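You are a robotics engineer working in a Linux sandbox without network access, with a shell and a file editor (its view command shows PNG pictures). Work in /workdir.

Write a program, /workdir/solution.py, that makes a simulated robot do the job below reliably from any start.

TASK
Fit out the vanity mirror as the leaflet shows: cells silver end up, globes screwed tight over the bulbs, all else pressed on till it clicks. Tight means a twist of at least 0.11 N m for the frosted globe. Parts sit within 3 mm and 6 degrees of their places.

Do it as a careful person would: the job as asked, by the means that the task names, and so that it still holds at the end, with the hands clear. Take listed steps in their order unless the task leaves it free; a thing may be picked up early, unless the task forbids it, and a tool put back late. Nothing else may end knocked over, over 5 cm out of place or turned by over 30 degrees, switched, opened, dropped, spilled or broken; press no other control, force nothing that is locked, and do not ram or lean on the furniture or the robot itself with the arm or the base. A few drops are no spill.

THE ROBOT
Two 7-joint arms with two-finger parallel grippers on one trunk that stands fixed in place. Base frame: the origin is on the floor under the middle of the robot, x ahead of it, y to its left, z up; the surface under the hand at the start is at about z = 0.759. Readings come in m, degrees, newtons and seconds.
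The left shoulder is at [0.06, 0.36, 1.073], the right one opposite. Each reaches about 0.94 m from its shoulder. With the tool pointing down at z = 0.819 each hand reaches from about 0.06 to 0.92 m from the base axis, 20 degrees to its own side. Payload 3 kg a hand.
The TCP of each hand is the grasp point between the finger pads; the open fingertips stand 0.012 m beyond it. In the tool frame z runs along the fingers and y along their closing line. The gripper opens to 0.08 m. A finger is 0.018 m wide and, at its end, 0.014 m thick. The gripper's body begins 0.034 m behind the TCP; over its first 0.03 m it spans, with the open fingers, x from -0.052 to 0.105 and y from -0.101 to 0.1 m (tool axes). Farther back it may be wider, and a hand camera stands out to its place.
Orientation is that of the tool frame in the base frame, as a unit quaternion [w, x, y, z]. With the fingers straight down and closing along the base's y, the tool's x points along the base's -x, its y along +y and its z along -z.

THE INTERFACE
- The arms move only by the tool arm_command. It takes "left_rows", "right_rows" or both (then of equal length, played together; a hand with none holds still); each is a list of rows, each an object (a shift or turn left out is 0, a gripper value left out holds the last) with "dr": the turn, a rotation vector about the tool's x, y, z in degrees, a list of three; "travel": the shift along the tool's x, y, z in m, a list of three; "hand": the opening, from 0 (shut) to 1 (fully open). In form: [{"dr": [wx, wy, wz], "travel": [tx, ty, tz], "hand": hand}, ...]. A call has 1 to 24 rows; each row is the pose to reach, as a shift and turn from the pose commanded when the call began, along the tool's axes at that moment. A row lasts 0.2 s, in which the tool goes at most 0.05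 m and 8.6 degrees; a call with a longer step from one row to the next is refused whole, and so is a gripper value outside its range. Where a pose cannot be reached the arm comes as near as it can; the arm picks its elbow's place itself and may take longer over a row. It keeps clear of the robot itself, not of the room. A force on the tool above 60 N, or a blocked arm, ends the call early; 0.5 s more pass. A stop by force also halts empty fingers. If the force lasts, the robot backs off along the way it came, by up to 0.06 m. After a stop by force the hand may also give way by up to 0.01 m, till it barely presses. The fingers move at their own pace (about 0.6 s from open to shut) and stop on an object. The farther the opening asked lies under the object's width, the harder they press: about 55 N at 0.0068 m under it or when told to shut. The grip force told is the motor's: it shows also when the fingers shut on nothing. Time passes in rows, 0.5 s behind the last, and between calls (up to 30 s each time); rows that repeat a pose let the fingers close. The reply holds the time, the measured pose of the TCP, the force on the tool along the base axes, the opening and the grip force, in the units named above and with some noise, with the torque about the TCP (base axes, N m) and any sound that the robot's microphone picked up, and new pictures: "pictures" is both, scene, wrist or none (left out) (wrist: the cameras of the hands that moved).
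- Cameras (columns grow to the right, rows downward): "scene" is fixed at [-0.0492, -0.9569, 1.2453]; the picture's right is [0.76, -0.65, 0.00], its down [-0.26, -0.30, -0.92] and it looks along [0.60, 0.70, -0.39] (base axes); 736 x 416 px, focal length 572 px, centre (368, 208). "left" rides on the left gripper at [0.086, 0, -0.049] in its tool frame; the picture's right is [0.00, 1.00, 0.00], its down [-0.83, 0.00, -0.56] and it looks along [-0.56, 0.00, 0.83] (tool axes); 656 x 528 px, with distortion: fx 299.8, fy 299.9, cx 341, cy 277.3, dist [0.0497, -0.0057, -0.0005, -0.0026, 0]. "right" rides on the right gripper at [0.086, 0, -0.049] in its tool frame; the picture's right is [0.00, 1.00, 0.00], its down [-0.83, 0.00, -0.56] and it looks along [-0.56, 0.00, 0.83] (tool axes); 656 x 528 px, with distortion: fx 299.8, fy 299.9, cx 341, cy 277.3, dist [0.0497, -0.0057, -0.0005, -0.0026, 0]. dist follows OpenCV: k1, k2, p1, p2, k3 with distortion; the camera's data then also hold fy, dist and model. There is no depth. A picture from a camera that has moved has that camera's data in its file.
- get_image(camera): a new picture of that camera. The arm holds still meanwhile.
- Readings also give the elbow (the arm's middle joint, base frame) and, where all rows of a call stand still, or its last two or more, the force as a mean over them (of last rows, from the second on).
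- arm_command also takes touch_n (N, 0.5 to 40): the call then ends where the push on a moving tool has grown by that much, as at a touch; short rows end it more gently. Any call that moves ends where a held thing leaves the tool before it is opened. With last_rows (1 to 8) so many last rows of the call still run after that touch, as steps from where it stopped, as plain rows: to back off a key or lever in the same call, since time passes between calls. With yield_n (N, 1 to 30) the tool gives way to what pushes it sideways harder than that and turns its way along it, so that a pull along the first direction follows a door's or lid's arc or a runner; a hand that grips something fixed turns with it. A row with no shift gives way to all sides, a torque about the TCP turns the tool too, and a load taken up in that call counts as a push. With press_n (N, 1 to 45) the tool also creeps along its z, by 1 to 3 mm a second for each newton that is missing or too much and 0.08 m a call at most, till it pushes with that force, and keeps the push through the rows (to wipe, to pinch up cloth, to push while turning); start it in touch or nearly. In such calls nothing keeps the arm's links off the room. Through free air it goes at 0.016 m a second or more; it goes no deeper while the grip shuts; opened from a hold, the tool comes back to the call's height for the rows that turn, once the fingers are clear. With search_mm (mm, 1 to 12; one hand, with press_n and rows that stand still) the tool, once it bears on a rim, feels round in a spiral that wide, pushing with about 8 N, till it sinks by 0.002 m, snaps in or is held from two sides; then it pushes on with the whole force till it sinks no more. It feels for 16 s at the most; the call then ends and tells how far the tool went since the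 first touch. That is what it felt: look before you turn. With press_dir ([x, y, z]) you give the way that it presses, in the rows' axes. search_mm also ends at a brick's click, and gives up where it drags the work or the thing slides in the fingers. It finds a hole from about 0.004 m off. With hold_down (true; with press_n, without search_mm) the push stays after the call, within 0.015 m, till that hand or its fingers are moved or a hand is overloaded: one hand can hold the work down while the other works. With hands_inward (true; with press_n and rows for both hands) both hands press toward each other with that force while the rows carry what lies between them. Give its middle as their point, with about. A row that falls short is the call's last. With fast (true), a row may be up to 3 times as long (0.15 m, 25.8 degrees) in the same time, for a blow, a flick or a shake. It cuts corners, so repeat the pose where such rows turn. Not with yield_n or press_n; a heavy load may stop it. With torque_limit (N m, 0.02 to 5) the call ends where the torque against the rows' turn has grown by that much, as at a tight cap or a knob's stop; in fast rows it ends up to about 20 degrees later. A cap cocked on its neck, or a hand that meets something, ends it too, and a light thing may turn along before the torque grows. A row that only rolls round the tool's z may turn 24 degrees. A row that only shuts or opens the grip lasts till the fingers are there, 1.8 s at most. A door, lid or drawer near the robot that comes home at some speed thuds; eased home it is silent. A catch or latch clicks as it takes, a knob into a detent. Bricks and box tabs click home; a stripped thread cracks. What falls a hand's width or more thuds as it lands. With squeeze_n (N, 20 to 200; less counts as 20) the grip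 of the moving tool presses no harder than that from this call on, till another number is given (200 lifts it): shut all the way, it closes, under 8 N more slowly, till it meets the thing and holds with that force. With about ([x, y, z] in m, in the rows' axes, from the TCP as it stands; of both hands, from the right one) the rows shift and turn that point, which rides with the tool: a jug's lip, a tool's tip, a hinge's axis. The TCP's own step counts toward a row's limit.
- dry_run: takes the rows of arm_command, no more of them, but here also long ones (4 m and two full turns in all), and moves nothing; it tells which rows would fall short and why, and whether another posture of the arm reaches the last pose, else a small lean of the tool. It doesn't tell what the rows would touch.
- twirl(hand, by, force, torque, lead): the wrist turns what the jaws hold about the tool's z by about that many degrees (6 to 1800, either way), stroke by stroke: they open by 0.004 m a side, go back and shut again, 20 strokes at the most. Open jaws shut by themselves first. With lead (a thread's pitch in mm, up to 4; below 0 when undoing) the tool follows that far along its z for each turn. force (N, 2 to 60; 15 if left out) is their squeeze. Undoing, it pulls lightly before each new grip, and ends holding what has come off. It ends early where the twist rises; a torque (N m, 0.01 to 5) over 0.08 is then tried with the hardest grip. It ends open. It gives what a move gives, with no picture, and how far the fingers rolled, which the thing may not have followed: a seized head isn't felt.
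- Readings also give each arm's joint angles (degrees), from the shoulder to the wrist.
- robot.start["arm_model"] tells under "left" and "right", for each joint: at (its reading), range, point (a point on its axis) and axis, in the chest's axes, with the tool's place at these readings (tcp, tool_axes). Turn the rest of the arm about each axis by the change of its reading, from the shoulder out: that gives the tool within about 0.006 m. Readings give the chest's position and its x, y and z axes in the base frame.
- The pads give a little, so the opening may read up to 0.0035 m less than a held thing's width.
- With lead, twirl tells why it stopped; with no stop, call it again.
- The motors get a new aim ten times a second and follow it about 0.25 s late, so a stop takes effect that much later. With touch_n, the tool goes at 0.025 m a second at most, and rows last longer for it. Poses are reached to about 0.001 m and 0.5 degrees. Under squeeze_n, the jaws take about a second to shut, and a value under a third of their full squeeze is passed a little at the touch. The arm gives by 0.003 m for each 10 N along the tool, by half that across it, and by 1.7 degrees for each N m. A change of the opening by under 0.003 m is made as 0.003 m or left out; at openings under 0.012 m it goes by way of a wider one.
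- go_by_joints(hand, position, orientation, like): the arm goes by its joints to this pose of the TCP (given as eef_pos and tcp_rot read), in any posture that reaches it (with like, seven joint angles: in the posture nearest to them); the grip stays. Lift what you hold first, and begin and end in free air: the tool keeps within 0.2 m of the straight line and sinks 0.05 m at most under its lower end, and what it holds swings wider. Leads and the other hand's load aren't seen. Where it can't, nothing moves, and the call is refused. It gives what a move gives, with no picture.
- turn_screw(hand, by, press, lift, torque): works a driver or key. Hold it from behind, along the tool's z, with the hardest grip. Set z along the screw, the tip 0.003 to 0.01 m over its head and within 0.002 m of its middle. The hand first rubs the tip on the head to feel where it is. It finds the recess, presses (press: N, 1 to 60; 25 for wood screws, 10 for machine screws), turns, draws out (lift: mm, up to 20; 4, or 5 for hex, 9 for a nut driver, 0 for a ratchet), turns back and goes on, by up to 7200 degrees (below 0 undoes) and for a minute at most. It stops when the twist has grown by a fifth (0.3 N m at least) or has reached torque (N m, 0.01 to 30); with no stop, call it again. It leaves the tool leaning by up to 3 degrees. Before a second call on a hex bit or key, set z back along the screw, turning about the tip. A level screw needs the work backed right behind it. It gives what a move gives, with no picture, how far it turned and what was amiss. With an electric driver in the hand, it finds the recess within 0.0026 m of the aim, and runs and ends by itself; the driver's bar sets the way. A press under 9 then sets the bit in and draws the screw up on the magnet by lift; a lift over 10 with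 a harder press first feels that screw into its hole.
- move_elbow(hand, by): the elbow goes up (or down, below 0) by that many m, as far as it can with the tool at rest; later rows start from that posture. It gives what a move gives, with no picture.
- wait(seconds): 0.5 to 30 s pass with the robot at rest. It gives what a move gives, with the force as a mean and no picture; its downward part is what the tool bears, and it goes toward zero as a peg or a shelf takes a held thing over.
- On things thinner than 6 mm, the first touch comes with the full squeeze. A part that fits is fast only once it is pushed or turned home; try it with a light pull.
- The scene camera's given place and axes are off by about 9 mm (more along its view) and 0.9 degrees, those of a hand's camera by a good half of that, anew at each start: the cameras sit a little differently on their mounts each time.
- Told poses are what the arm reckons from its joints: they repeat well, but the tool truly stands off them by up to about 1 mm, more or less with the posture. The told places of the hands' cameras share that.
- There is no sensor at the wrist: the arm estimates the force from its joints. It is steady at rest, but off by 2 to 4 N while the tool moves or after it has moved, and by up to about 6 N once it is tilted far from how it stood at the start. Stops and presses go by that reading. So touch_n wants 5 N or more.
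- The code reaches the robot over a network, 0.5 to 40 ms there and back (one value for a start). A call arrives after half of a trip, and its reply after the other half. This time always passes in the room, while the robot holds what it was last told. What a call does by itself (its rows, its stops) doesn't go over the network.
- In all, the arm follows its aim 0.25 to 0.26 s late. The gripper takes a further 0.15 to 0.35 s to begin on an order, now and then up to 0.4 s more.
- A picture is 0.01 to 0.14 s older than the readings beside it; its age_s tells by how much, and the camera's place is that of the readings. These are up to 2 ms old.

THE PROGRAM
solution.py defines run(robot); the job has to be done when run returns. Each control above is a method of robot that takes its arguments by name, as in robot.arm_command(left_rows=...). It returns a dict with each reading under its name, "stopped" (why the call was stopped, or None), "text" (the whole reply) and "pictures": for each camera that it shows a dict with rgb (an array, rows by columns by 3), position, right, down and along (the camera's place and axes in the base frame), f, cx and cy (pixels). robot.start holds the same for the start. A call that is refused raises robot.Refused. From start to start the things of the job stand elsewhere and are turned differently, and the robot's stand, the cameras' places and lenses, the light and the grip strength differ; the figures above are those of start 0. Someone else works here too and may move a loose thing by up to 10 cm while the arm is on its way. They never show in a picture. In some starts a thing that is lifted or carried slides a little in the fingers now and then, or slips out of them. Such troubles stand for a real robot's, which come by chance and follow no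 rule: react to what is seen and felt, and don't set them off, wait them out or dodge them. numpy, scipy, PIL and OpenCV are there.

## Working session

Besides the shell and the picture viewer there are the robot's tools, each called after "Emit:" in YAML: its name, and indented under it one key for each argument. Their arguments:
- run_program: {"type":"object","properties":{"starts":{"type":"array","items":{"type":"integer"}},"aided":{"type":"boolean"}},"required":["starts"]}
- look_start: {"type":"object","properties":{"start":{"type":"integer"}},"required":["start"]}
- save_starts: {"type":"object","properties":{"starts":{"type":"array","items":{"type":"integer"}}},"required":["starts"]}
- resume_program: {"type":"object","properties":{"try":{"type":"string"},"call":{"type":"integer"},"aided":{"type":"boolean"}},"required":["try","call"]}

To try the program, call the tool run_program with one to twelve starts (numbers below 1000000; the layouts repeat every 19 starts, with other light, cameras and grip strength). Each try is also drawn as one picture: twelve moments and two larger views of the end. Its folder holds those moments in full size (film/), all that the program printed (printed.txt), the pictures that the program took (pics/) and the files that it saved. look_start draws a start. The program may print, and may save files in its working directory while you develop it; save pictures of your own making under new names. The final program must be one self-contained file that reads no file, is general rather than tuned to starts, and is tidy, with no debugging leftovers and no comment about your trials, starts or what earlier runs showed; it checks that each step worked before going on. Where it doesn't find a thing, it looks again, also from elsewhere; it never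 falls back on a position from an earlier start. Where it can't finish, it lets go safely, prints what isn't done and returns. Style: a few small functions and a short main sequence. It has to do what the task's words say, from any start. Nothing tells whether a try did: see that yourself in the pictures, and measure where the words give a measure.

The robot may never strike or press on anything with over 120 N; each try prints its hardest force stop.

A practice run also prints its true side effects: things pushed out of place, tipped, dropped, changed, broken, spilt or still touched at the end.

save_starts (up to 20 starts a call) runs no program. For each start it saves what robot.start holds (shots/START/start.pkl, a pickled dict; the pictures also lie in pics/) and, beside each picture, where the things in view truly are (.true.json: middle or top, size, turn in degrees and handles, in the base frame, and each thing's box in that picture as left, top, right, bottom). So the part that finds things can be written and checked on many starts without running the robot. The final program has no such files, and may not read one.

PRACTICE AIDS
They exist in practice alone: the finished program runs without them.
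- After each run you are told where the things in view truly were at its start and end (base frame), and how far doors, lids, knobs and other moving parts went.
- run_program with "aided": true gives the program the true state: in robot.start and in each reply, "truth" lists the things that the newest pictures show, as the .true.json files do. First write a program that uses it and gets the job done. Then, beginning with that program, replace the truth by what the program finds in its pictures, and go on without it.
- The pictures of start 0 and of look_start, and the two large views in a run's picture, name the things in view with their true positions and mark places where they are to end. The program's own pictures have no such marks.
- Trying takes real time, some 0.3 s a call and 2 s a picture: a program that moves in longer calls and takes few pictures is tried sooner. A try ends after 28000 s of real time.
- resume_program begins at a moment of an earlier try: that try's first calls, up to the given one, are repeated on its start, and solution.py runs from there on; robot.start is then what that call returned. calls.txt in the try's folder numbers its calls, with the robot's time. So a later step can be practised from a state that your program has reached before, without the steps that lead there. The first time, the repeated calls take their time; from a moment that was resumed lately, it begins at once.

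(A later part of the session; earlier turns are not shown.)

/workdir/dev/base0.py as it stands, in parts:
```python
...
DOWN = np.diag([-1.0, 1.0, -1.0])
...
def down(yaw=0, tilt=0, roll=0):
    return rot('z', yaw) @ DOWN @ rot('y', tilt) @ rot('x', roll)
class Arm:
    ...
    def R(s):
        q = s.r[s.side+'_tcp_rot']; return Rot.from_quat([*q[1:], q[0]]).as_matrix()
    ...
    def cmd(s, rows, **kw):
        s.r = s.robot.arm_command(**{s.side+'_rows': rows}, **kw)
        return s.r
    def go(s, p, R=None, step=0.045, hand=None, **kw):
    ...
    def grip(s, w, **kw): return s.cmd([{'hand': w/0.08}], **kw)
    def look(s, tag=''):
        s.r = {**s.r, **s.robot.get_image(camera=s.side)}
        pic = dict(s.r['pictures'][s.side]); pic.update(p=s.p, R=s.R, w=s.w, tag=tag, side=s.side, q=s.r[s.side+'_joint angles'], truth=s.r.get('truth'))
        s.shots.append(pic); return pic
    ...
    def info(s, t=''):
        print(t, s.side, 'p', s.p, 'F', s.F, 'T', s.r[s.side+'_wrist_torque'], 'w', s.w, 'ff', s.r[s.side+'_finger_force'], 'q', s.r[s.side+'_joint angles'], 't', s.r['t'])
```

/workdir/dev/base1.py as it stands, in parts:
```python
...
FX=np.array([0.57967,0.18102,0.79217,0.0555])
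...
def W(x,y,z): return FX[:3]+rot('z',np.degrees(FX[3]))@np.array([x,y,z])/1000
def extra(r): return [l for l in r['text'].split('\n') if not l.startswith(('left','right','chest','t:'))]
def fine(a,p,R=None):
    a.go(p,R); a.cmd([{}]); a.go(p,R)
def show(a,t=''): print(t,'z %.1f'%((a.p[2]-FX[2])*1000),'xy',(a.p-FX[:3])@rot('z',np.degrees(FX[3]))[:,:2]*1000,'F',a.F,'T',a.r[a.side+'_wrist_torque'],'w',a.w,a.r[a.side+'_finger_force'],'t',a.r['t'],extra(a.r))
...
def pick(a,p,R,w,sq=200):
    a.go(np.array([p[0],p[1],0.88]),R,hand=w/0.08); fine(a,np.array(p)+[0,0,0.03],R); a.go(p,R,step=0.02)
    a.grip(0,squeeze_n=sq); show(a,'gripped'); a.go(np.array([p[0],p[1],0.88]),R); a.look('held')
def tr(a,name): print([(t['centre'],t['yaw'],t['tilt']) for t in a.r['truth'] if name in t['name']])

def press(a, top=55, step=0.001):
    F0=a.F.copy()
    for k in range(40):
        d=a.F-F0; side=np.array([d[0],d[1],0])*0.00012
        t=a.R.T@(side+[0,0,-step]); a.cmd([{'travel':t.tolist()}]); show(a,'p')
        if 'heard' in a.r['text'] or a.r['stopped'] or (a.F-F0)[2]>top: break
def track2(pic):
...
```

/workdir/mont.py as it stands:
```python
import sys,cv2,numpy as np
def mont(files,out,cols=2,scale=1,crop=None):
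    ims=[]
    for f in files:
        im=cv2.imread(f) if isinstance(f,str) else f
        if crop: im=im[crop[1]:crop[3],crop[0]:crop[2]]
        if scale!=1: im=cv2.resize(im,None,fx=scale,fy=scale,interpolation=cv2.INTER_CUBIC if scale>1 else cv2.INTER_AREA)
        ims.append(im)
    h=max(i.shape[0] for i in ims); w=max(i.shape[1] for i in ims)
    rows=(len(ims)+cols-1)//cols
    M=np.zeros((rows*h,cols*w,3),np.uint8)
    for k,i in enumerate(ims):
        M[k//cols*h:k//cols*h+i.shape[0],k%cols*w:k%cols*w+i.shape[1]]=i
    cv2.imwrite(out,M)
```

```bash
cd /workdir; cat runs/008_start0/printed.txt | sed 's/stops so far: 1, the hardest at 78 N//; s/the force on the tool changed.*//; s/ T \[[^]]*\]//'| cut -c1-200 | head -100
```

```text
 z 12.6 xy [   0.3706 -119.6984] F [-0.5  0.4  0.5] w 0.0223 55.0 t 136.3 ['', "stopped in row 7 (right hand): 
p z 12.5 xy [   0.3768 -119.5986] F [-0.4  0.   2.5] w 0.0223 54.7 t 137.1 ['']
p z 12.3 xy [   0.4892 -119.4053] F [-1.4 -0.4  4.9] w 0.0223 54.7 t 137.8 ['']
p z 12.3 xy [   0.4892 -119.4053] F [-3.4 -2.5  9.2] w 0.0223 54.7 t 138.5 ['']
p z 12.3 xy [   0.3894 -119.399 ] F [-1.5 -0.5  9.7] w 0.0223 55.0 t 139.2 ['']
p z 12.2 xy [   0.3894 -119.399 ] F [-2.5 -1.5 11.8] w 0.0223 55.4 t 139.9 ['']
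p z 12.2 xy [   0.3894 -119.399 ] F [-3.1 -1.9 13.8] w 0.0223 54.8 t 140.6 ['']
p z 12.2 xy [   0.3894 -119.399 ] F [-1.7 -0.3 14.6] w 0.0223 55.2 t 141.3 ['']
p z 12.2 xy [   0.3831 -119.4988] F [-2.4 -1.2 16.6] w 0.0223 54.5 t 142.0 ['']
p z 12.1 xy [   0.3831 -119.4988] F [-3.8 -2.3 20.6] w 0.0223 55.0 t 142.8 ['']
p z 12.1 xy [   0.3831 -119.4988] F [-2.4 -0.6 21.4] w 0.0223 55.2 t 143.5 ['']
p z 12.1 xy [   0.3831 -119.4988] F [-3.  -1.4 23.3] w 0.0223 54.7 t 144.2 ['']
p z 12.1 xy [   0.3831 -119.4988] F [-3.7 -2.1 25.5] w 0.0223 55.4 t 144.9 ['']
p z 12.1 xy [   0.3831 -119.4988] F [-2.5 -0.5 26.5] w 0.0223 54.9 t 145.6 ['']
p z 12.1 xy [   0.3831 -119.4988] F [-3.  -1.1 28.5] w 0.0223 55.4 t 146.3 ['']
p z 12.1 xy [   0.3831 -119.4988] F [-3.1 -3.1 32. ] w 0.0223 54.8 t 147.0 ['']
p z 12.1 xy [   0.2833 -119.4926] F [-2.  -2.  32.7] w 0.0223 55.3 t 147.7 ['']
p z 12.1 xy [   0.2833 -119.4926] F [-4.1 -1.9 35. ] w 0.0223 54.6 t 148.4 ['']
p z 12.0 xy [   0.2645 -119.792 ] F [-1.9 -1.3 35.9] w 0.0223 54.9 t 149.2 ['']
p z 12.0 xy [   0.2645 -119.792 ] F [-2.5 -2.  37.9] w 0.0223 54.7 t 149.9 ['']
p z 11.1 xy [  -0.141  -119.8667] F [-3.9 -1.5 39.2] w 0.0223 55.1 t 150.6 ['heard: snap', '']
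[([0.587, 0.06, 0.791], -135.0, 0)]
gripped z -10.6 xy [  66.9408 -385.5921] F [ 0.5 -1.6  8.8] w 0.0464 54.9 t 162.2 ['']
frame [579.8375 179.1677 792.1719  61.6499]
 z 16.0 xy [-0.1155 39.3141] F [-0.2  0.2 -0.2] w 0.0464 55.1 t 169.0 ['']
touch z 8.9 xy [ 0.5709 39.0714] F [ 0.4  0.3 -0.2] w 0.0464 55.4 t 170.7 ['', "stopped in row 6 (right hand): 
p z 8.7 xy [ 0.6768 39.165 ] F [ 0.2 -0.1  1.9] w 0.0464 54.6 t 171.4 ['']
p z 8.7 xy [ 0.471  39.0775] F [1.5 1.2 3.4] w 0.0464 54.8 t 172.1 ['']
p z 8.6 xy [ 0.789  39.3585] F [ 0.1 -0.5  5. ] w 0.0464 54.8 t 172.8 ['']
p z 8.6 xy [ 0.7951 39.4583] F [ 0.  -0.4  7.8] w 0.0464 54.9 t 173.5 ['']
p z 8.6 xy [ 0.9011 39.5519] F [-0.1 -0.8  9.2] w 0.0464 55.1 t 174.2 ['']
p z 8.4 xy [ 1.1254 39.9389] F [-0.7 -1.6 11.1] w 0.0464 54.9 t 174.9 ['']
p z 8.4 xy [ 1.0194 39.8452] F [ 0.4 -0.1 12.3] w 0.0464 55.5 t 175.6 ['']
p z 8.4 xy [ 1.0194 39.8452] F [ 0.2 -0.3 13.8] w 0.0464 55.1 t 176.3 ['']
p z 8.3 xy [ 1.1254 39.9389] F [-1.1 -1.7 16.8] w 0.0464 54.1 t 177.1 ['']
p z 8.2 xy [ 1.2252 39.9327] F [-1.8 -2.6 18.4] w 0.0464 54.5 t 177.8 ['']
p z 8.1 xy [ 1.2252 39.9327] F [-2.7 -3.7 20.5] w 0.0464 55.2 t 178.5 ['']
p z 8.1 xy [ 1.1192 39.8391] F [-0.6 -1.5 21.2] w 0.0464 54.9 t 179.2 ['']
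p z 8.0 xy [ 1.219  39.8329] F [-1.5 -2.3 23. ] w 0.0464 55.2 t 179.9 ['']
p z 8.0 xy [ 1.113  39.7392] F [-0.1 -0.9 23.9] w 0.0464 54.8 t 180.6 ['']
p z 7.9 xy [ 1.113  39.7392] F [-0.7 -1.6 25.6] w 0.0464 55.1 t 181.3 ['']
p z 7.9 xy [ 1.2128 39.7331] F [-1.7 -2.6 27.5] w 0.0464 54.7 t 182.1 ['']
p z 7.9 xy [ 1.3065 39.6271] F [-1.  -1.9 29.7] w 0.0464 54.9 t 182.8 ['']
p z 7.9 xy [ 1.4063 39.6209] F [-1.9 -2.9 31.9] w 0.0464 55.4 t 183.5 ['']
p z 7.0 xy [ 0.9011 39.5519] F [ 1.4  1.  30.3] w 0.0464 55.2 t 184.3 ['heard: snap', '']
[([0.577, 0.219, 0.79], -134.0, 0)]
gripped z -0.1 xy [-58.7435 191.6156] F [-0.5 -3.3 -1.9] w 0.0112 54.7 t 197.2 ['']
frame [579.5654 179.3926 792.5106  62.6429]
 z 31.9 xy [-69.6241  77.9189] F [-1.3 -1.1 -2.7] w 0.0112 54.9 t 202.0 ['']
touch z 25.3 xy [-69.3184  77.9999] F [-1.3 -0.4 -1.4] w 0.0112 55.0 t 203.8 ['', "stopped in row 6 (left hand): 
p z 24.2 xy [-69.019   77.9811] F [-1.1 -0.4 -1.9] w 0.0112 55.3 t 204.5 ['']
p z 23.3 xy [-69.1063  78.187 ] F [-1.5 -0.8 -1.9] w 0.0112 54.8 t 205.2 ['']
p z 21.7 xy [-68.9192  77.9748] F [-0.7 -1.  -1.6] w 0.0112 55.0 t 205.9 ['']
p z 20.5 xy [-69.0315  77.7815] F [-0.9 -1.  -1.9] w 0.0112 55.2 t 206.6 ['']
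p z 19.5 xy [-69.0065  78.1807] F [-1.4 -0.9 -1.1] w 0.0112 55.2 t 207.3 ['']
p z 19.5 xy [-69.0127  78.0809] F [-1.4 -0.9  0.5] w 0.0112 54.7 t 208.1 ['']
p z 19.3 xy [-68.8131  78.0684] F [-1.5  1.3  5.4] w 0.0112 55.1 t 208.8 ['']
p z 18.3 xy [-68.9939  78.3803] F [-5.1 -0.3  7.1] w 0.0112 55.3 t 209.5 ['heard: snap', '']
[([0.675, -0.142, 0.771], 14.0, 90), ([0.597, 0.314, 0.766], -26.0, 90), ([0.496, -0.042, 0.766], 170.0, 90), ([0.505, 0.246, 0.798], -86.0, 0), ([0.539, -0.158, 0.771], -33.0, 90), ([0.563, 0.45, 0.7
[([0.552, 0.53, 0.784], -87.0, 0), ([0.602, -0.084, 0.784], -87.0, 0), ([0.555, 0.45, 0.784], -87.0, 0), ([0.605, -0.163, 0.784], -87.0, 0), ([0.559, 0.37, 0.784], -87.0, 0), ([0.573, -0.266, 0.784], 
```

```bash
cd /workdir; tail -8 runs/008_start0/calls.txt; cat dev/base0.py dev/base1.py > /tmp/b.py; python3 - <<'E'
import sys; sys.path.insert(0,'/tmp'); sys.path.insert(0,'/workdir')
from b import *; from mont import mont
S=pickle.load(open('/workdir/runs/008_start0/shots.pkl','rb'))
for s in S:
    print(s['side'],s['tag'],s['p'],[(t['centre'],t['yaw']) for t in s['truth'] if 'frame' in t['name'] or 'tray' in t['name']])
mont([s['rgb'][...,::-1].copy() for s in S if s['side']=='left'][:3],'/workdir/v/a.png',3,1)
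E
```

```text
204 208.1 s arm_command
205 208.8 s arm_command
206 209.5 s arm_command
207 211.2 s arm_command
208 212.1 s arm_command
209 212.1 s get_image
210 213.4 s arm_command
211 213.5 s get_image
left held [0.5085 0.3672 0.8793] [([0.582, 0.139, 0.779], -86.0), ([0.563, 0.45, 0.769], -87.0)]
left over [0.5067 0.2525 0.8821] [([0.582, 0.139, 0.779], -86.0), ([0.563, 0.45, 0.769], -87.0)]
left after [0.5052 0.2523 0.8802] [([0.583, 0.133, 0.779], -85.0), ([0.563, 0.45, 0.769], -87.0)]
left x [0.5308 0.3999 0.8995] [([0.583, 0.133, 0.779], -85.0)]
right after [0.5837 0.0552 0.8596] [([0.582, 0.139, 0.779], -86.0)]
right x [ 0.6198 -0.2     0.88  ] [([0.582, 0.139, 0.779], -86.0), ([0.614, -0.163, 0.766], -87.0)]
right held [ 0.6679 -0.1996  0.8759] [([0.582, 0.139, 0.779], -86.0), ([0.613, -0.163, 0.766], -87.0)]
right over [0.5758 0.2183 0.8828] [([0.582, 0.139, 0.779], -86.0)]
right after [0.5756 0.2135 0.8601] [([0.582, 0.139, 0.779], -86.0)]
```

View /workdir/v/a.png

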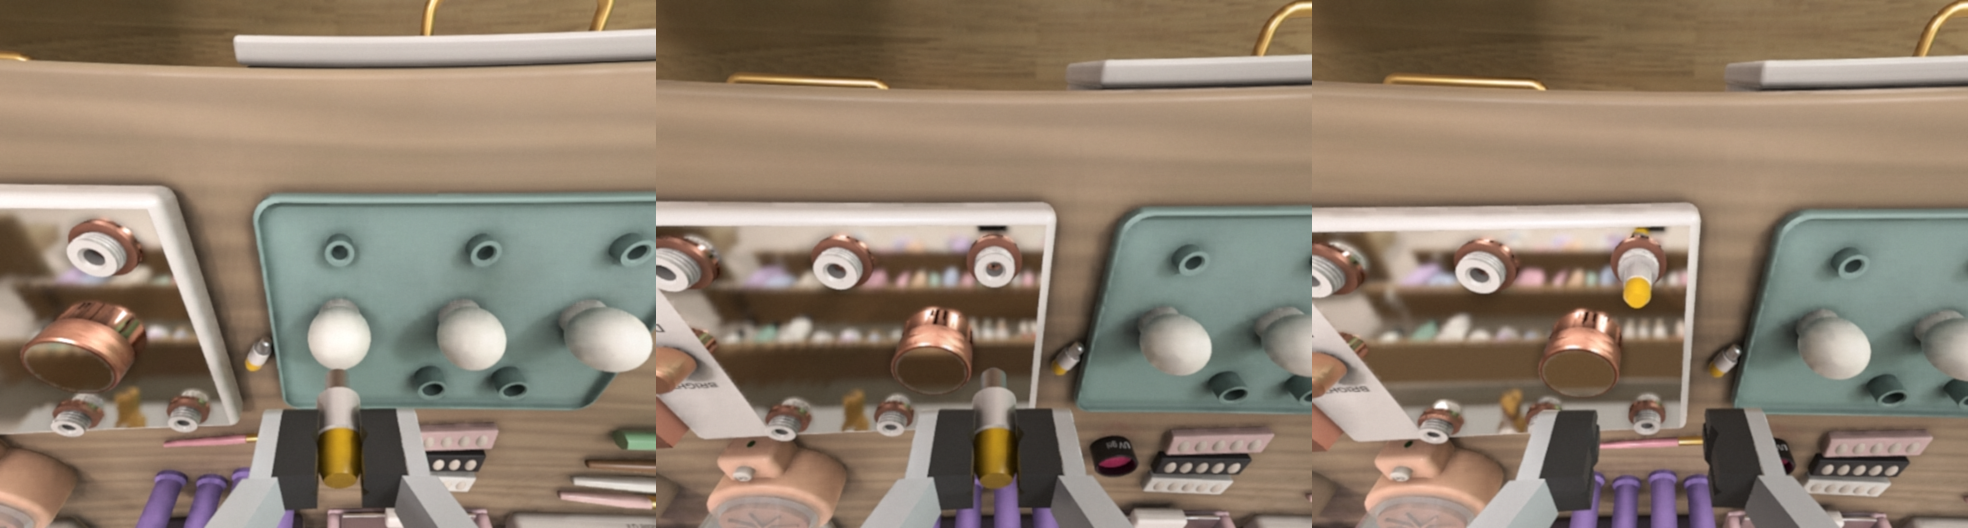

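```bash
cd /workdir; cat > dev/e6.py <<'E'
def run(robot):
    L, Rr = Arm(robot,'left'), Arm(robot,'right'); R=down(3.5)
    FX[:]=[0.5795654,0.1793926,0.7925106,0.0626429]
    def st(t): show(L,t); L.look(t); tr(L,'frame')
    st('snapped')
    L.grip(0.016); st('open16')
    L.grip(0.03); st('open30')
    L.cmd([{'travel':[0,0,-0.01]}]); st('up10')
    L.cmd([{'travel':[0,0,-0.02]}]); st('up30')
    L.go(W(-69,78,90),R); st('up')
    pick(L,[0.559,0.37,0.788],R,0.055)
    L.go(W(-69,78,90),R); track2(L.look('over')); fine(L,W(-69,78,50),R); show(L); L.look('above')
    L.cmd([{'travel':[0,0,0.002*k]} for k in range(1,24)],touch_n=6); show(L,'touch'); L.look('on')
    for k in range(8):
        L.r=robot.twirl(hand='left',by=180,force=20,lead=2.0,torque=0.15); show(L,'twirl'); print(L.r['left_joint angles']); L.look('tw'); print([t for t in L.r['truth'] if 'globe' in t['name'] and t['centre'][2]>0.79]); tr(L,'frame')
    L.go(W(-69,78,90),R); L.look('after')
    pickle.dump(L.shots+Rr.shots, open('shots.pkl','wb'))
E
cat dev/base0.py dev/base1.py dev/e6.py > solution.py
```

```text
(no output)
```

Emit:
resume_program:
  try: "008_start0"
  call: 206
  aided: true

```text
start 0: the program ran to its end; ended at 376 s after 45 calls; force stops 0; side effects: none; picture: runs/009_start0/film.png
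truly, at the start (base frame, m): vanity mirror frame middle [0.581, 0.14, 0.779], turned -87.0 degrees; battery cell middle [0.48, 0.555, 0.789], turned 54.0 degrees; battery cell middle [0.598, 0.43, 0.789], turned 81.0 degrees; small bulb middle [0.674, -0.142, 0.771], turned -76.0 degrees; small bulb middle [0.597, 0.314, 0.766], turned -26.0 degrees; small bulb middle [0.496, -0.042, 0.766], turned 170.0 degrees; small bulb middle [0.509, 0.367, 0.78], turned -87.0 degrees; small bulb middle [0.538, -0.156, 0.771], turned 72.0 degrees; frosted globe middle [0.552, 0.529, 0.784], turned -87.0 degrees; frosted globe middle [0.602, -0.083, 0.784], turned -88.0 degrees; frosted globe middle [0.556, 0.449, 0.784], turned -87.0 degrees; frosted globe middle [0.605, -0.163, 0.784], turned -88.0 degrees; frosted globe middle [0.561, 0.37, 0.784], turned -87.0 degrees; frosted globe middle [0.572, -0.265, 0.784], turned 13.0 degrees; battery cover middle [0.622, 0.373, 0.776], turned -87.0 degrees; dimmer knob middle [0.546, -0.198, 0.772], turned -134.0 degrees
truly, at the end (base frame, m): vanity mirror frame middle [0.582, 0.138, 0.779], turned -86.0 degrees; small bulb middle [0.675, -0.142, 0.771], turned 14.0 degrees; small bulb middle [0.597, 0.314, 0.766], turned -26.0 degrees; small bulb middle [0.496, -0.042, 0.766], turned 170.0 degrees; small bulb middle [0.539, -0.158, 0.771], turned -33.0 degrees; frosted globe middle [0.552, 0.53, 0.784], turned -87.0 degrees; frosted globe middle [0.602, -0.084, 0.784], turned -87.0 degrees; frosted globe middle [0.555, 0.45, 0.784], turned -87.0 degrees; frosted globe middle [0.605, -0.163, 0.784], turned -87.0 degrees; frosted globe middle [0.505, 0.252, 0.804], turned 95.0 degrees; frosted globe middle [0.573, -0.266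, 0.784], turned 14.0 degrees; battery cover middle [0.59, 0.006, 0.805], turned -87.0 degrees; dimmer knob middle [0.587, 0.059, 0.791], turned -135.0 degrees; magnifying mirror middle [0.576, 0.218, 0.79], turned -134.0 degrees; left bulb tray middle [0.563, 0.45, 0.769], turned -87.0 degrees; gel brush middle [0.719, 0.278, 0.763], turned 8.0 degrees
ntre': [0.505, 0.252, 0.804], 'size': [0.036, 0.036, 0.039], 'yaw': 94.0, 'tilt': 0, 'foot_top_z': [0.785, 0.824]}]
[([0.582, 0.138, 0.779], -86.0, 0)]
twirl z 17.0 xy [-68.918   77.6335] F [-0.3 -3.7 -0.3] T [0.46, -0.1, -0.08] w 0.0556 0.0 t 313.8 ['stops so far: 1, the hardest at 78 N', 'fingers rolled: 2.0', 'strokes: 2', 'stopped: the twist at the wrist rose to the torque asked for']
[-15.4, 18.6, 25.3, 143.9, -24.4, 20.6, -89.8]
[{'name': 'frosted globe', 'centre': [0.505, 0.252, 0.804], 'size': [0.036, 0.036, 0.039], 'yaw': 95.0, 'tilt': 0, 'foot_top_z': [0.785, 0.824]}]
[([0.582, 0.137, 0.779], -86.0, 0)]
twirl z 17.0 xy [-69.0045  77.8397] F [-1.5 -2.1 -2. ] T [0.06, -0.11, -0.01] w 0.0562 0.2 t 328.1 ['stops so far: 1, the hardest at 78 N', 'fingers rolled: 2.0', 'strokes: 2', 'stopped: the twist at the wrist rose to the torque asked for']
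[-16.7, 18.8, 26.3, 143.9, -25.7, 20.6, -95.4]
[{'name': 'frosted globe', 'centre': [0.505, 0.252, 0.804], 'size': [0.036, 0.036, 0.039], 'yaw': 94.0, 'tilt': 0, 'foot_top_z': [0.785, 0.824]}]
[([0.582, 0.138, 0.779], -86.0, 0)]
twirl z 17.1 xy [-68.5787  78.2122] F [-0.6 -1.7 -2.6] T [0.0, -0.19, 0.07] w 0.0571 0.0 t 342.4 ['stops so far: 1, the hardest at 78 N', 'fingers rolled: 2.0', 'strokes: 2', 'stopped: the twist at the wrist rose to the torque asked for']
[-18.2, 19.0, 27.6, 143.8, -27.1, 20.7, -101.7]
[{'name': 'frosted globe', 'centre': [0.505, 0.252, 0.804], 'size': [0.036, 0.036, 0.039], 'yaw': 94.0, 'tilt': 0, 'foot_top_z': [0.785, 0.824]}]
[([0.582, 0.138, 0.779], -86.0, 0)]
twirl z 17.2 xy [-68.898   77.9328] F [-0.9 -1.1 -3. ] T [0.27, -0.01, -0.19] w 0.0563 0.1 t 356.8 ['stops so far: 1, the hardest at 78 N', 'fingers rolled: 2.0', 'strokes: 2', 'stopped: the twist at the wrist rose to the torque asked for']
[-19.5, 19.3, 28.8, 143.7, -28.7, 21.1, -108.1]
[{'name': 'frosted globe', 'centre': [0.505, 0.252, 0.804], 'size': [0.036, 0.036, 0.039], 'yaw': 94.0, 'tilt': 0, 'foot_top_z': [0.785, 0.824]}]
[([0.582, 0.138, 0.779], -86.0, 0)]
twirl z 17.1 xy [-68.9113  77.7333] F [-1.5 -1.1 -1.3] T [0.25, -0.14, 0.0] w 0.0553 0.0 t 371.3 ['stops so far: 1, the hardest at 78 N', 'fingers rolled: 2.0', 'strokes: 2', 'stopped: the twist at the wrist rose to the torque asked for']
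[-20.3, 19.4, 29.4, 143.8, -29.8, 20.8, -111.7]
[{'name': 'frosted globe', 'centre': [0.505, 0.252, 0.804], 'size': [0.036, 0.036, 0.039], 'yaw': 95.0, 'tilt': 0, 'foot_top_z': [0.785, 0.824]}]
[([0.582, 0.138, 0.779], -86.0, 0)]
```

```bash
cd /workdir; cat runs/009_start0/printed.txt | sed 's/stops so far: 1, the hardest at 78 N//; s/the force on the tool changed.*//'| cut -c1-250 | head -24
```

```text
snapped z 18.3 xy [-69.0002  78.2805] F [-5.1 -0.3  7.1] T [0.36, -0.12, -0.01] w 0.0112 55.0 t 209.5 ['heard: snap', '']
[([0.581, 0.139, 0.779], -86.0, 0)]
open16 z 18.3 xy [-69.1063  78.1869] F [-1.5 -1.6 -2.6] T [0.17, -0.1, -0.01] w 0.016 0.1 t 211.0 ['']
[([0.582, 0.138, 0.779], -86.0, 0)]
open30 z 18.3 xy [-69.1063  78.1869] F [-1.4 -1.7 -2.5] T [0.18, -0.09, -0.01] w 0.0301 0.2 t 212.2 ['']
[([0.582, 0.138, 0.779], -86.0, 0)]
up10 z 25.5 xy [-69.2124  78.0934] F [-2.4 -2.2 -2.3] T [0.41, -0.18, -0.04] w 0.0301 0.0 t 212.9 ['']
[([0.582, 0.138, 0.779], -86.0, 0)]
up30 z 45.3 xy [-69.2061  78.1932] F [-2.5 -1.7 -2.1] T [0.18, -0.36, -0.2] w 0.0301 0.0 t 213.6 ['']
[([0.582, 0.138, 0.779], -86.0, 0)]
up z 89.7 xy [-69.5431  77.6132] F [-3.6 -2.1 -3.1] T [0.28, -0.43, 0.0] w 0.0301 0.0 t 214.4 ['']
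[([0.582, 0.138, 0.779], -86.0, 0)]
gripped z -4.9 xy [ -8.4991 191.4149] F [ 0.6 -3.1 -2.2] T [0.33, -0.02, -0.03] w 0.0356 54.8 t 220.9 ['']
frame [579.6362 178.3297 792.2918  66.6606]
 z 50.3 xy [-68.6718  78.3186] F [-1.6 -1.1 -1.6] T [-0.1, -0.07, 0.09] w 0.0356 55.3 t 225.7 ['']
touch z 18.6 xy [-68.9845  78.139 ] F [-2.4 -0.2 -1.6] T [0.04, -0.45, 0.15] w 0.0356 54.8 t 229.8 ['', "stopped in row 18 (left hand): 
twirl z 17.6 xy [-68.      77.8729] F [-0.8 -1.2 -2. ] T [0.11, -0.06, -0.02] w 0.0551 0.0 t 237.8 ['', 'fingers rolled: 180.0', 'strokes: 2']
[-25.3, 20.7, 34.1, 142.8, -31.1, 23.3, -140.5]
[{'name': 'frosted globe', 'centre': [0.505, 0.252, 0.806], 'size': [0.036, 0.036, 0.039], 'yaw': 93.0, 'tilt': 0, 'foot_top_z': [0.786, 0.825]}]
[([0.582, 0.138, 0.779], -86.0, 0)]
twirl z 17.1 xy [-68.9047  77.833 ] F [-2.3 -5.1 -1.6] T [0.51, -0.23, -0.1] w 0.0551 0.1 t 256.0 ['', 'fingers rolled: 180.0', 'strokes: 2']
[-37.5, 25.0, 45.0, 141.7, -42.9, 26.8, -192.1]
[{'name': 'frosted globe', 'centre': [0.505, 0.252, 0.805], 'size': [0.036, 0.036, 0.039], 'yaw': -87.0, 'tilt': 0, 'foot_top_z': [0.785, 0.824]}]
[([0.582, 0.138, 0.779], -86.0, 0)]
```

```bash
cd /workdir; cat runs/009_start0/printed.txt | sed 's/stops so far: 1, the hardest at 78 N//; s/the force on the tool changed.*//'| cut -c1-250 | sed -n 25,32p; python3 - <<'E'
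import sys; sys.path.insert(0,'/workdir')
from mont import *; import pickle
S=pickle.load(open('/workdir/runs/009_start0/shots.pkl','rb'))
print([s['tag'] for s in S])
mont([S[k]['rgb'][...,::-1].copy() for k in (6,8,9,10,12,-1)],'/workdir/v/a.png',3,0.8,(50,120,606,528))
E
```

```text
twirl z 16.8 xy [-69.0378  77.3408] F [ 0.1 -3.  -1.2] T [0.32, -0.05, -0.11] w 0.0551 0.0 t 290.9 ['', 'fingers rolled: 134.0', 'strokes: 4', 'stopped: the twist at the wrist rose to the torque asked for']
[-38.1, 25.3, 45.4, 141.8, -44.2, 26.4, -190.9]
[{'name': 'frosted globe', 'centre': [0.505, 0.252, 0.804], 'size': [0.036, 0.036, 0.039], 'yaw': 94.0, 'tilt': 0, 'foot_top_z': [0.785, 0.824]}]
[([0.582, 0.138, 0.779], -86.0, 0)]
twirl z 17.0 xy [-68.918   77.6335] F [-0.3 -3.7 -0.3] T [0.46, -0.1, -0.08] w 0.0556 0.0 t 313.8 ['', 'fingers rolled: 2.0', 'strokes: 2', 'stopped: the twist at the wrist rose to the torque asked for']
[-15.4, 18.6, 25.3, 143.9, -24.4, 20.6, -89.8]
[{'name': 'frosted globe', 'centre': [0.505, 0.252, 0.804], 'size': [0.036, 0.036, 0.039], 'yaw': 95.0, 'tilt': 0, 'foot_top_z': [0.785, 0.824]}]
[([0.582, 0.137, 0.779], -86.0, 0)]
['snapped', 'open16', 'open30', 'up10', 'up30', 'up', 'held', 'over', 'above', 'on', 'tw', 'tw', 'tw', 'tw', 'tw', 'tw', 'tw', 'tw', 'after']
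```

View /workdir/v/a.png

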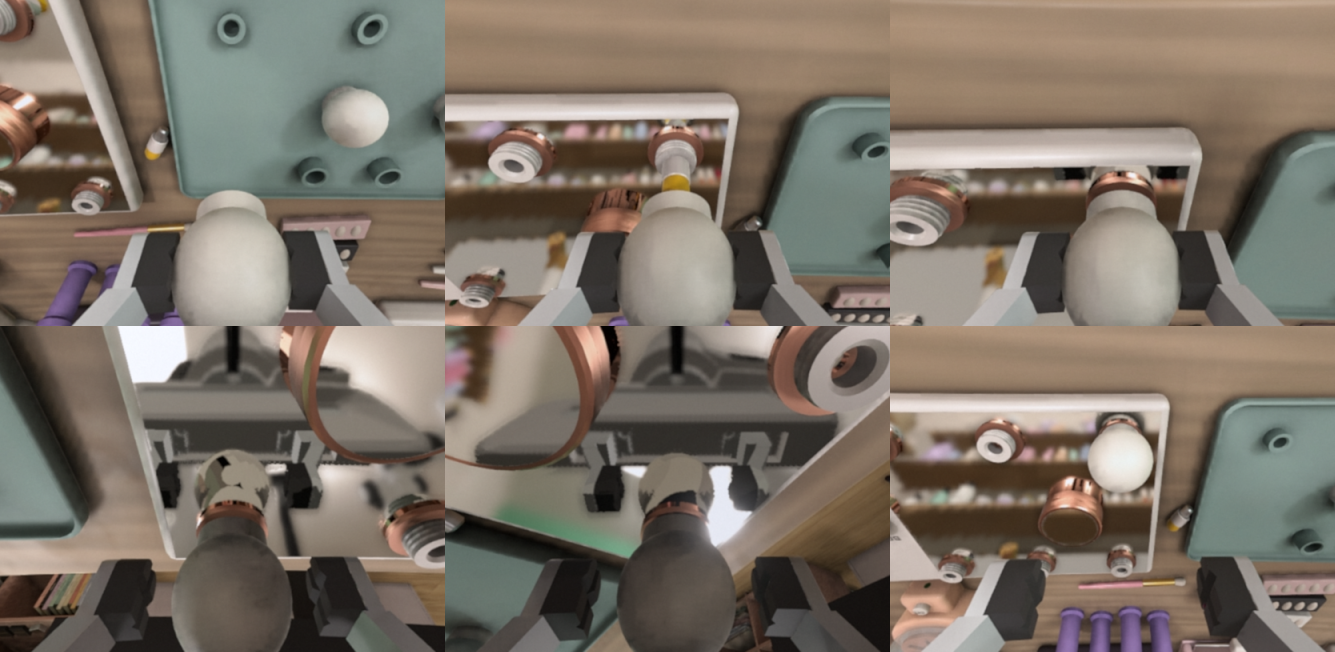

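```bash
cd /workdir; cat > dev/e7.py <<'E'
def run(robot):
    L, Rr = Arm(robot,'left'), Arm(robot,'right'); R=down(3.5)
    FX[:]=[0.5796,0.1783,0.7923,0.0666]
    L.go([0.5,0.35,0.95],down(-90,-20)); Rr.r=L.r
    d=np.array([np.cos(np.radians(170)),np.sin(np.radians(170)),0]); c=np.array([0.496,-0.042,0.7655])
    Rr.go([0.45,-0.1,0.92],down(90)); Rr.go([0.49,-0.05,0.90],down(170),hand=0.3); Rr.look('pre')
    pick(Rr,c+d*(0.007-0.0155)+[0,0,0.0073],down(170),0.024)
    H=np.array([0.5,0.06,0.90]); RR=down(90,-45); RL=down(-90,-45)
    Rr.go(H+[0,-0.03,0.02],down(90,0)); fine(Rr,H,RR); Rr.info(); Rr.look('hold'); tr(Rr,'bulb')
    axis=-Rr.R[:,0]; pin=Rr.p+Rr.R[:,2]*0.0073-axis*0.007
    L.r=Rr.r; L.go(pin+axis*0.08,RL,hand=0.3); L.info(); print(extra(L.r)); L.look('see')
    fine(L,pin+axis*0.045,RL); L.look('see2')
    L.go(pin+axis*0.030,RL,step=0.004); L.cmd([{}]); L.info(); print(extra(L.r), L.p-(pin+axis*0.030)); L.look('at'); Rr.r=L.r; Rr.look('at')
    L.grip(0); L.info(); Rr.r=L.r; Rr.info(); Rr.grip(0.024); L.r=Rr.r; L.info(); L.look('got')
    L.go(L.p+axis*0.04); L.look('got2'); Rr.r=L.r; Rr.look('got2'); tr(Rr,'bulb')
    Rr.go([0.45,-0.15,0.95],down(45)); L.r=Rr.r
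    L.go(W(-69,0,90),R); track2(L.look('over')); tr(L,'bulb'); fine(L,W(-69,0,36),R); show(L)
    L.cmd([{'travel':[0,0,0.002*k]} for k in range(1,12)],touch_n=6); show(L,'touch')
    press(L,55,0.0015)
    L.grip(0.03); L.go(W(-69,0,90),R); L.look('after'); tr(L,'bulb')
    pick(L,[0.555,0.45,0.788],R,0.055)
    L.go(W(-69,0,90),down(-40)); track2(L.look('over')); fine(L,W(-69,0,50),down(40)); show(L)
    L.cmd([{'travel':[0,0,0.002*k]} for k in range(1,24)],touch_n=6); show(L,'touch')
    for k in range(9):
        L.r=robot.twirl(hand='left',by=80,force=15,lead=1.5,torque=0.2); show(L,'twirl'); print(L.r['left_joint angles'],Rot.from_matrix(L.R@DOWN.T).as_rotvec(degrees=True))
        if k>4: L.look('tw'); print([t for t in L.r['truth'] if 'globe' in t['name'] and t['centre'][2]>0.79])
        L.go(L.p,down(40))
    L.go(W(-69,0,90),R); L.look('after'); tr(L,'frame')
    pickle.dump(L.shots+Rr.shots, open('shots.pkl','wb'))
E
cat dev/base0.py dev/base1.py dev/e7.py > solution.py; tail -2 runs/009_start0/calls.txt
```

```text
250 375.7 s arm_command
251 375.7 s get_image
```

Emit:
resume_program:
  try: "009_start0"
  call: 250
  aided: true

```text
start 0: the program ran to its end; ended at 564 s after 99 calls; force stops 0; side effects: none; picture: runs/010_start0/film.png
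truly, at the start (base frame, m): vanity mirror frame middle [0.581, 0.14, 0.779], turned -87.0 degrees; battery cell middle [0.48, 0.555, 0.789], turned 54.0 degrees; battery cell middle [0.598, 0.43, 0.789], turned 81.0 degrees; small bulb middle [0.674, -0.142, 0.771], turned -76.0 degrees; small bulb middle [0.597, 0.314, 0.766], turned -26.0 degrees; small bulb middle [0.496, -0.042, 0.766], turned 170.0 degrees; small bulb middle [0.509, 0.367, 0.78], turned -87.0 degrees; small bulb middle [0.538, -0.156, 0.771], turned 72.0 degrees; frosted globe middle [0.552, 0.529, 0.784], turned -87.0 degrees; frosted globe middle [0.602, -0.083, 0.784], turned -88.0 degrees; frosted globe middle [0.556, 0.449, 0.784], turned -87.0 degrees; frosted globe middle [0.605, -0.163, 0.784], turned -88.0 degrees; frosted globe middle [0.561, 0.37, 0.784], turned -87.0 degrees; frosted globe middle [0.572, -0.265, 0.784], turned 13.0 degrees; battery cover middle [0.622, 0.373, 0.776], turned -87.0 degrees; dimmer knob middle [0.546, -0.198, 0.772], turned -134.0 degrees
truly, at the end (base frame, m): vanity mirror frame middle [0.581, 0.138, 0.779], turned -87.0 degrees; small bulb middle [0.512, 0.589, 0.766], turned 38.0 degrees; small bulb middle [0.675, -0.142, 0.771], turned 14.0 degrees; small bulb middle [0.597, 0.314, 0.766], turned -26.0 degrees; small bulb middle [0.482, -0.069, 0.766], turned -87.0 degrees; small bulb middle [0.539, -0.158, 0.771], turned -33.0 degrees; frosted globe middle [0.552, 0.53, 0.784], turned -87.0 degrees; frosted globe middle [0.602, -0.084, 0.784], turned -87.0 degrees; frosted globe middle [0.51, 0.175, 0.804], turned 132.0 degrees; frosted globe middle [0.605, -0.163, 0.784], turned -87.0 degrees; frosted globe middle [0.505, 0.253,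 0.804], turned 95.0 degrees; frosted globe middle [0.573, -0.266, 0.784], turned 14.0 degrees; battery cover middle [0.59, 0.006, 0.805], turned -87.0 degrees; dimmer knob middle [0.586, 0.059, 0.791], turned -135.0 degrees; magnifying mirror middle [0.577, 0.218, 0.79], turned -134.0 degrees; right bulb tray middle [0.613, -0.163, 0.766], turned -87.0 degrees
truly, parts that move: pencil drawer slides from 0 (shut) to 343 (open) mm: 0 at the start, 0 to 0 on the way, 0 at the end; brush washer disc turns from 0 (shut) to 360 (open) degrees: 0 at the start, 0 to 0 on the way, 0 at the end; brush washer button slides from 0 (shut) to 4 (open) mm: -0 at the start, -0 to -0 on the way, -0 at the end
t 78 N', 'fingers rolled: 80.0', 'strokes: 2']
[8.9, 19.7, 11.9, 139.3, -10.6, 21.7, -10.0] [  0.      -0.1169 -39.9858]
twirl z 17.1 xy [-68.8805   0.0853] F [-1.4 -1.9 -0.9] T [0.19, -0.19, -0.11] w 0.0571 0.1 t 512.1 ['stops so far: 1, the hardest at 78 N', 'fingers rolled: 80.0', 'strokes: 2']
[9.2, 19.8, 11.6, 139.1, -10.8, 21.7, -9.8] [  0.1169   0.     -39.9858]
[{'name': 'frosted globe', 'centre': [0.51, 0.175, 0.804], 'size': [0.036, 0.036, 0.039], 'yaw': -172.0, 'tilt': 0, 'foot_top_z': [0.785, 0.824]}, {'name': 'frosted globe', 'centre': [0.505, 0.253, 0.804], 'size': [0.036, 0.036, 0.039], 'yaw': 95.0, 'tilt': 0, 'foot_top_z': [0.785, 0.824]}]
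twirl z 17.4 xy [-68.7065  -0.3267] F [ 0.7 -1.9 -1. ] T [0.23, 0.11, -0.1] w 0.0551 0.1 t 531.4 ['stops so far: 1, the hardest at 78 N', 'fingers rolled: 42.0', 'strokes: 2', 'stopped: the twist at the wrist rose to the torque asked for']
[21.9, 19.3, 0.4, 139.3, -0.1, 21.3, 43.8] [-0.2304  0.     21.4293]
[{'name': 'frosted globe', 'centre': [0.51, 0.175, 0.804], 'size': [0.036, 0.036, 0.039], 'yaw': 132.0, 'tilt': 0, 'foot_top_z': [0.785, 0.824]}, {'name': 'frosted globe', 'centre': [0.505, 0.253, 0.804], 'size': [0.036, 0.036, 0.039], 'yaw': 95.0, 'tilt': 0, 'foot_top_z': [0.785, 0.824]}]
twirl z 17.6 xy [-68.4365   0.7583] F [-0.2  0.1 -1.4] T [-0.06, 0.05, -0.04] w 0.056 0.0 t 546.8 ['stops so far: 1, the hardest at 78 N', 'fingers rolled: 2.0', 'strokes: 2', 'stopped: the twist at the wrist rose to the torque asked for']
[25.0, 19.2, -2.4, 139.4, 1.4, 21.2, 55.3] [ 0.1162 -0.2324 33.936 ]
[{'name': 'frosted globe', 'centre': [0.51, 0.175, 0.804], 'size': [0.036, 0.036, 0.039], 'yaw': 132.0, 'tilt': 0, 'foot_top_z': [0.785, 0.824]}, {'name': 'frosted globe', 'centre': [0.505, 0.253, 0.804], 'size': [0.036, 0.036, 0.039], 'yaw': 95.0, 'tilt': 0, 'foot_top_z': [0.785, 0.824]}]
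twirl z 18.1 xy [-68.6809   0.0725] F [-2.4 -0.5 -2.2] T [0.06, -0.16, 0.04] w 0.0558 0.0 t 561.8 ['stops so far: 1, the hardest at 78 N', 'fingers rolled: 2.0', 'strokes: 2', 'stopped: the twist at the wrist rose to the torque asked for']
[24.5, 19.1, -1.8, 139.3, 2.1, 21.6, 54.3] [-0.1162  0.     33.4643]
[{'name': 'frosted globe', 'centre': [0.51, 0.175, 0.804], 'size': [0.036, 0.036, 0.039], 'yaw': 132.0, 'tilt': 0, 'foot_top_z': [0.785, 0.824]}, {'name': 'frosted globe', 'centre': [0.505, 0.253, 0.804], 'size': [0.036, 0.036, 0.039], 'yaw': 95.0, 'tilt': 0, 'foot_top_z': [0.785, 0.824]}]
[([0.581, 0.138, 0.779], -87.0, 0)]
```

```bash
cd /workdir; cat runs/010_start0/printed.txt | sed 's/stops so far: 1, the hardest at 78 N//; s/the force on the tool changed.*//'| cut -c1-250 | head -48; python3 - <<'E'
import sys; sys.path.insert(0,'/workdir')
from mont import *; import pickle
S=pickle.load(open('/workdir/runs/010_start0/shots.pkl','rb'))
print([s['tag'] for s in S])
mont([s['rgb'][...,::-1].copy() for s in S if s['tag'] in ('see','see2','at','got','got2','hold','pre') or (s['tag']=='held' and s['side']=='right')],'/workdir/v/a.png',5,0.9,(130,170,560,528))
E
```

```text
gripped z -20.8 xy [ -89.5281 -215.3192] F [-0.2  0.8 -1. ] T [-0.14, 0.14, 0.12] w 0.0 40.6 t 389.8 ['']
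 right p [0.5003 0.0608 0.9   ] F [ 0.7  1.9 -2.9] T [0.05, 0.07, 0.12] w 0.0 ff 40.8 q [16.2, 21.9, 25.6, 124.1, 78.5, 25.5, -122.5] t 396.9
[([0.675, -0.142, 0.771], 14.0, 90), ([0.597, 0.314, 0.766], -26.0, 90), ([0.482, -0.069, 0.766], -87.0, 90), ([0.505, 0.252, 0.798], -87.0, 0), ([0.539, -0.158, 0.771], -33.0, 90), ([0.563, 0.45, 0.769], -87.0, 0)]
 left p [0.5005 0.1166 0.9469] F [ 0.  -1.4 -0.5] T [0.14, 0.05, -0.26] w 0.0243 ff 0.1 q [6.3, 2.3, 13.7, 140.4, 69.6, 44.5, -125.4] t 398.6
['']
 left p [0.5001 0.0825 0.9111] F [-1.6 -0.5 -0.6] T [0.17, -0.09, 0.1] w 0.0243 ff 0.1 q [8.8, 9.2, 16.1, 137.8, 75.9, 39.2, -130.1] t 402.8
[''] [-0.0003  0.0004 -0.0002]
 left p [0.5002 0.0824 0.9111] F [-1.9 -0.5 -1.4] T [0.06, -0.1, 0.13] w 0.0 ff 38.7 q [8.8, 9.2, 16.1, 137.7, 75.2, 39.2, -129.2] t 403.9
 right p [0.5003 0.0601 0.9   ] F [ 0.3  1.3 -2.8] T [0.08, 0.15, 0.1] w 0.0 ff 40.2 q [16.1, 21.9, 25.6, 124.2, 78.4, 25.6, -122.4] t 403.9
 left p [0.5002 0.0824 0.9112] F [-1.9 -0.5 -1.3] T [0.07, -0.1, 0.13] w 0.0 ff 39.1 q [8.8, 9.2, 16.1, 137.7, 75.2, 39.2, -129.2] t 405.1
[([0.512, 0.589, 0.766], 38.0, 90), ([0.675, -0.142, 0.771], 14.0, 90), ([0.482, -0.069, 0.766], -87.0, 90), ([0.539, -0.158, 0.771], -33.0, 90), ([0.613, -0.163, 0.766], -87.0, 0)]
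frame [579.5951 178.9162 792.0974  65.0696]
[([0.512, 0.589, 0.766], 38.0, 90), ([0.675, -0.142, 0.771], 14.0, 90), ([0.597, 0.314, 0.766], -26.0, 90), ([0.482, -0.069, 0.766], -87.0, 90), ([0.539, -0.158, 0.771], -33.0, 90), ([0.613, -0.163, 0.766], -87.0, 0)]
 z 35.6 xy [-68.8759  -0.5388] F [-2.5 -2.  -2.7] T [0.19, -0.46, 0.03] w 0.0 38.9 t 414.2 ['']
touch z 13.4 xy [-69.0429  -0.0269] F [-1.8 -0.3 -1.9] T [0.08, -0.27, 0.21] w 0.0 38.7 t 416.9 ['']
p z 12.7 xy [-68.9562  -0.233 ] F [-2.2 -0.3 -2. ] T [0.1, -0.23, 0.21] w 0.0 39.1 t 417.6 ['']
p z 12.3 xy [-68.8629  -0.3392] F [-2.8  0.2  0.2] T [0.13, -0.21, 0.17] w 0.0 38.3 t 418.3 ['']
p z 12.3 xy [-68.8629  -0.3392] F [-4.5  1.1  5.3] T [0.12, -0.13, 0.17] w 0.0 38.8 t 419.0 ['']
p z 12.3 xy [-68.8629  -0.3392] F [-3.2 -0.1  6.8] T [0.16, -0.14, 0.18] w 0.0 39.0 t 419.7 ['']
p z 12.3 xy [-68.8629  -0.3392] F [-4.4  0.5 11.2] T [0.2, -0.09, 0.18] w 0.0 38.6 t 420.5 ['']
p z 12.3 xy [-68.8629  -0.3392] F [-5.7  1.3 14.1] T [0.08, -0.06, 0.2] w 0.0 38.6 t 421.2 ['']
p z 12.3 xy [-68.8629  -0.3392] F [-3.   1.5 17.3] T [0.23, -0.04, 0.13] w 0.0 39.1 t 421.9 ['']
p z 12.3 xy [-68.8629  -0.3392] F [-5.7  0.5 20.8] T [0.21, 0.02, 0.18] w 0.0 39.1 t 422.6 ['']
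p z 12.3 xy [-68.8629  -0.3392] F [-5.9  3.2 26.1] T [0.26, 0.06, 0.15] w 0.0 39.3 t 423.3 ['']
p z 12.3 xy [-68.9627  -0.3327] F [-4.5  1.4 26.8] T [0.26, 0.04, 0.16] w 0.0 38.6 t 424.0 ['']
p z 12.3 xy [-68.8629  -0.3392] F [-6.   2.3 31.9] T [0.26, 0.12, 0.18] w 0.0 38.8 t 424.7 ['']
p z 12.3 xy [-68.9627  -0.3327] F [-4.7  0.8 33.3] T [0.27, 0.11, 0.16] w 0.0 38.3 t 425.4 ['']
p z 12.3 xy [-68.9627  -0.3327] F [-5.8  1.5 37.9] T [0.28, 0.17, 0.16] w 0.0 38.8 t 426.1 ['']
p z 12.3 xy [-68.8629  -0.3392] F [-4.4  1.2 39.1] T [0.43, 0.01, 0.12] w 0.0 38.7 t 426.9 ['']
p z 12.3 xy [-68.8629  -0.3392] F [-6.   1.4 44. ] T [0.43, 0.1, 0.15] w 0.0 38.5 t 427.6 ['']
p z 12.3 xy [-68.8629  -0.3392] F [-3.1  1.9 46.1] T [0.27, 0.24, 0.09] w 0.0 39.0 t 428.3 ['']
p z 12.3 xy [-68.8629  -0.3392] F [-6.4  1.  51.3] T [0.28, 0.33, 0.14] w 0.0 38.8 t 429.0 ['']
p z 12.3 xy [-68.8629  -0.3392] F [-5.3  3.1 53.4] T [0.3, 0.35, 0.1] w 0.0 39.5 t 429.7 ['']
[([0.512, 0.589, 0.766], 38.0, 90), ([0.675, -0.142, 0.771], 14.0, 90), ([0.597, 0.314, 0.766], -26.0, 90), ([0.482, -0.069, 0.766], -87.0, 90), ([0.539, -0.158, 0.771], -33.0, 90)]
gripped z -3.8 xy [ -6.8771 272.7081] F [-1.9 -0.7 -1.7] T [0.14, -0.14, -0.16] w 0.0356 54.4 t 439.4 ['']
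frame [579.2449 178.7215 792.83    64.0186]
 z 49.8 xy [-69.0417   0.6969] F [-1.1  0.1 -2.2] T [-0.11, -0.21, 0.01] w 0.0356 55.1 t 447.0 ['']
touch z 18.9 xy [-68.9803   0.0917] F [-1.8 -1.6 -2.6] T [0.37, -0.12, 0.01] w 0.0356 55.1 t 450.9 ['', "stopped in row 17 (left hand): 
twirl z 18.6 xy [-68.8677   0.2849] F [-2.4 -2.7 -1.8] T [0.33, -0.23, 0.07] w 0.0551 0.0 t 457.7 ['', 'fingers rolled: 80.0', 'strokes: 2']
[8.0, 19.6, 12.7, 139.2, -11.0, 22.0, -9.9] [ -0.117    0.     -40.1327]
twirl z 18.2 xy [-68.2753   0.1467] F [-2.5 -2.3 -1.2] T [0.16, -0.33, -0.05] w 0.0571 0.1 t 468.4 ['', 'fingers rolled: 80.0', 'strokes: 2']
[8.2, 19.7, 12.5, 139.1, -10.9, 22.0, -10.0] [ -0.117   -0.117  -40.2403]
twirl z 17.9 xy [-68.9611   0.3911] F [-0.5 -1.5 -2.4] T [0.24, -0.1, 0.0] w 0.0571 0.1 t 479.5 ['', 'fingers rolled: 80.0', 'strokes: 2']
[8.7, 19.6, 12.1, 139.2, -10.9, 22.0, -9.7] [  0.       0.     -39.8781]
twirl z 17.6 xy [-68.4877  -0.0401] F [-1.9 -1.1 -1.3] T [0.0, -0.22, -0.08] w 0.0551 0.0 t 490.3 ['', 'fingers rolled: 80.0', 'strokes: 2']
[8.8, 19.7, 12.0, 139.0, -10.8, 22.2, -9.9] [  0.       0.117  -40.1327]
twirl z 17.5 xy [-69.0673   0.2977] F [-0.9 -1.6 -1.3] T [0.18, -0.25, -0.08] w 0.0569 0.1 t 501.3 ['', 'fingers rolled: 80.0', 'strokes: 2']
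[8.9, 19.7, 11.9, 139.3, -10.6, 21.7, -10.0] [  0.      -0.1169 -39.9858]
['see', 'see2', 'at', 'got', 'got2', 'over', 'after', 'held', 'over', 'tw', 'tw', 'tw', 'tw', 'after', 'pre', 'held', 'hold', 'at', 'got2']
```

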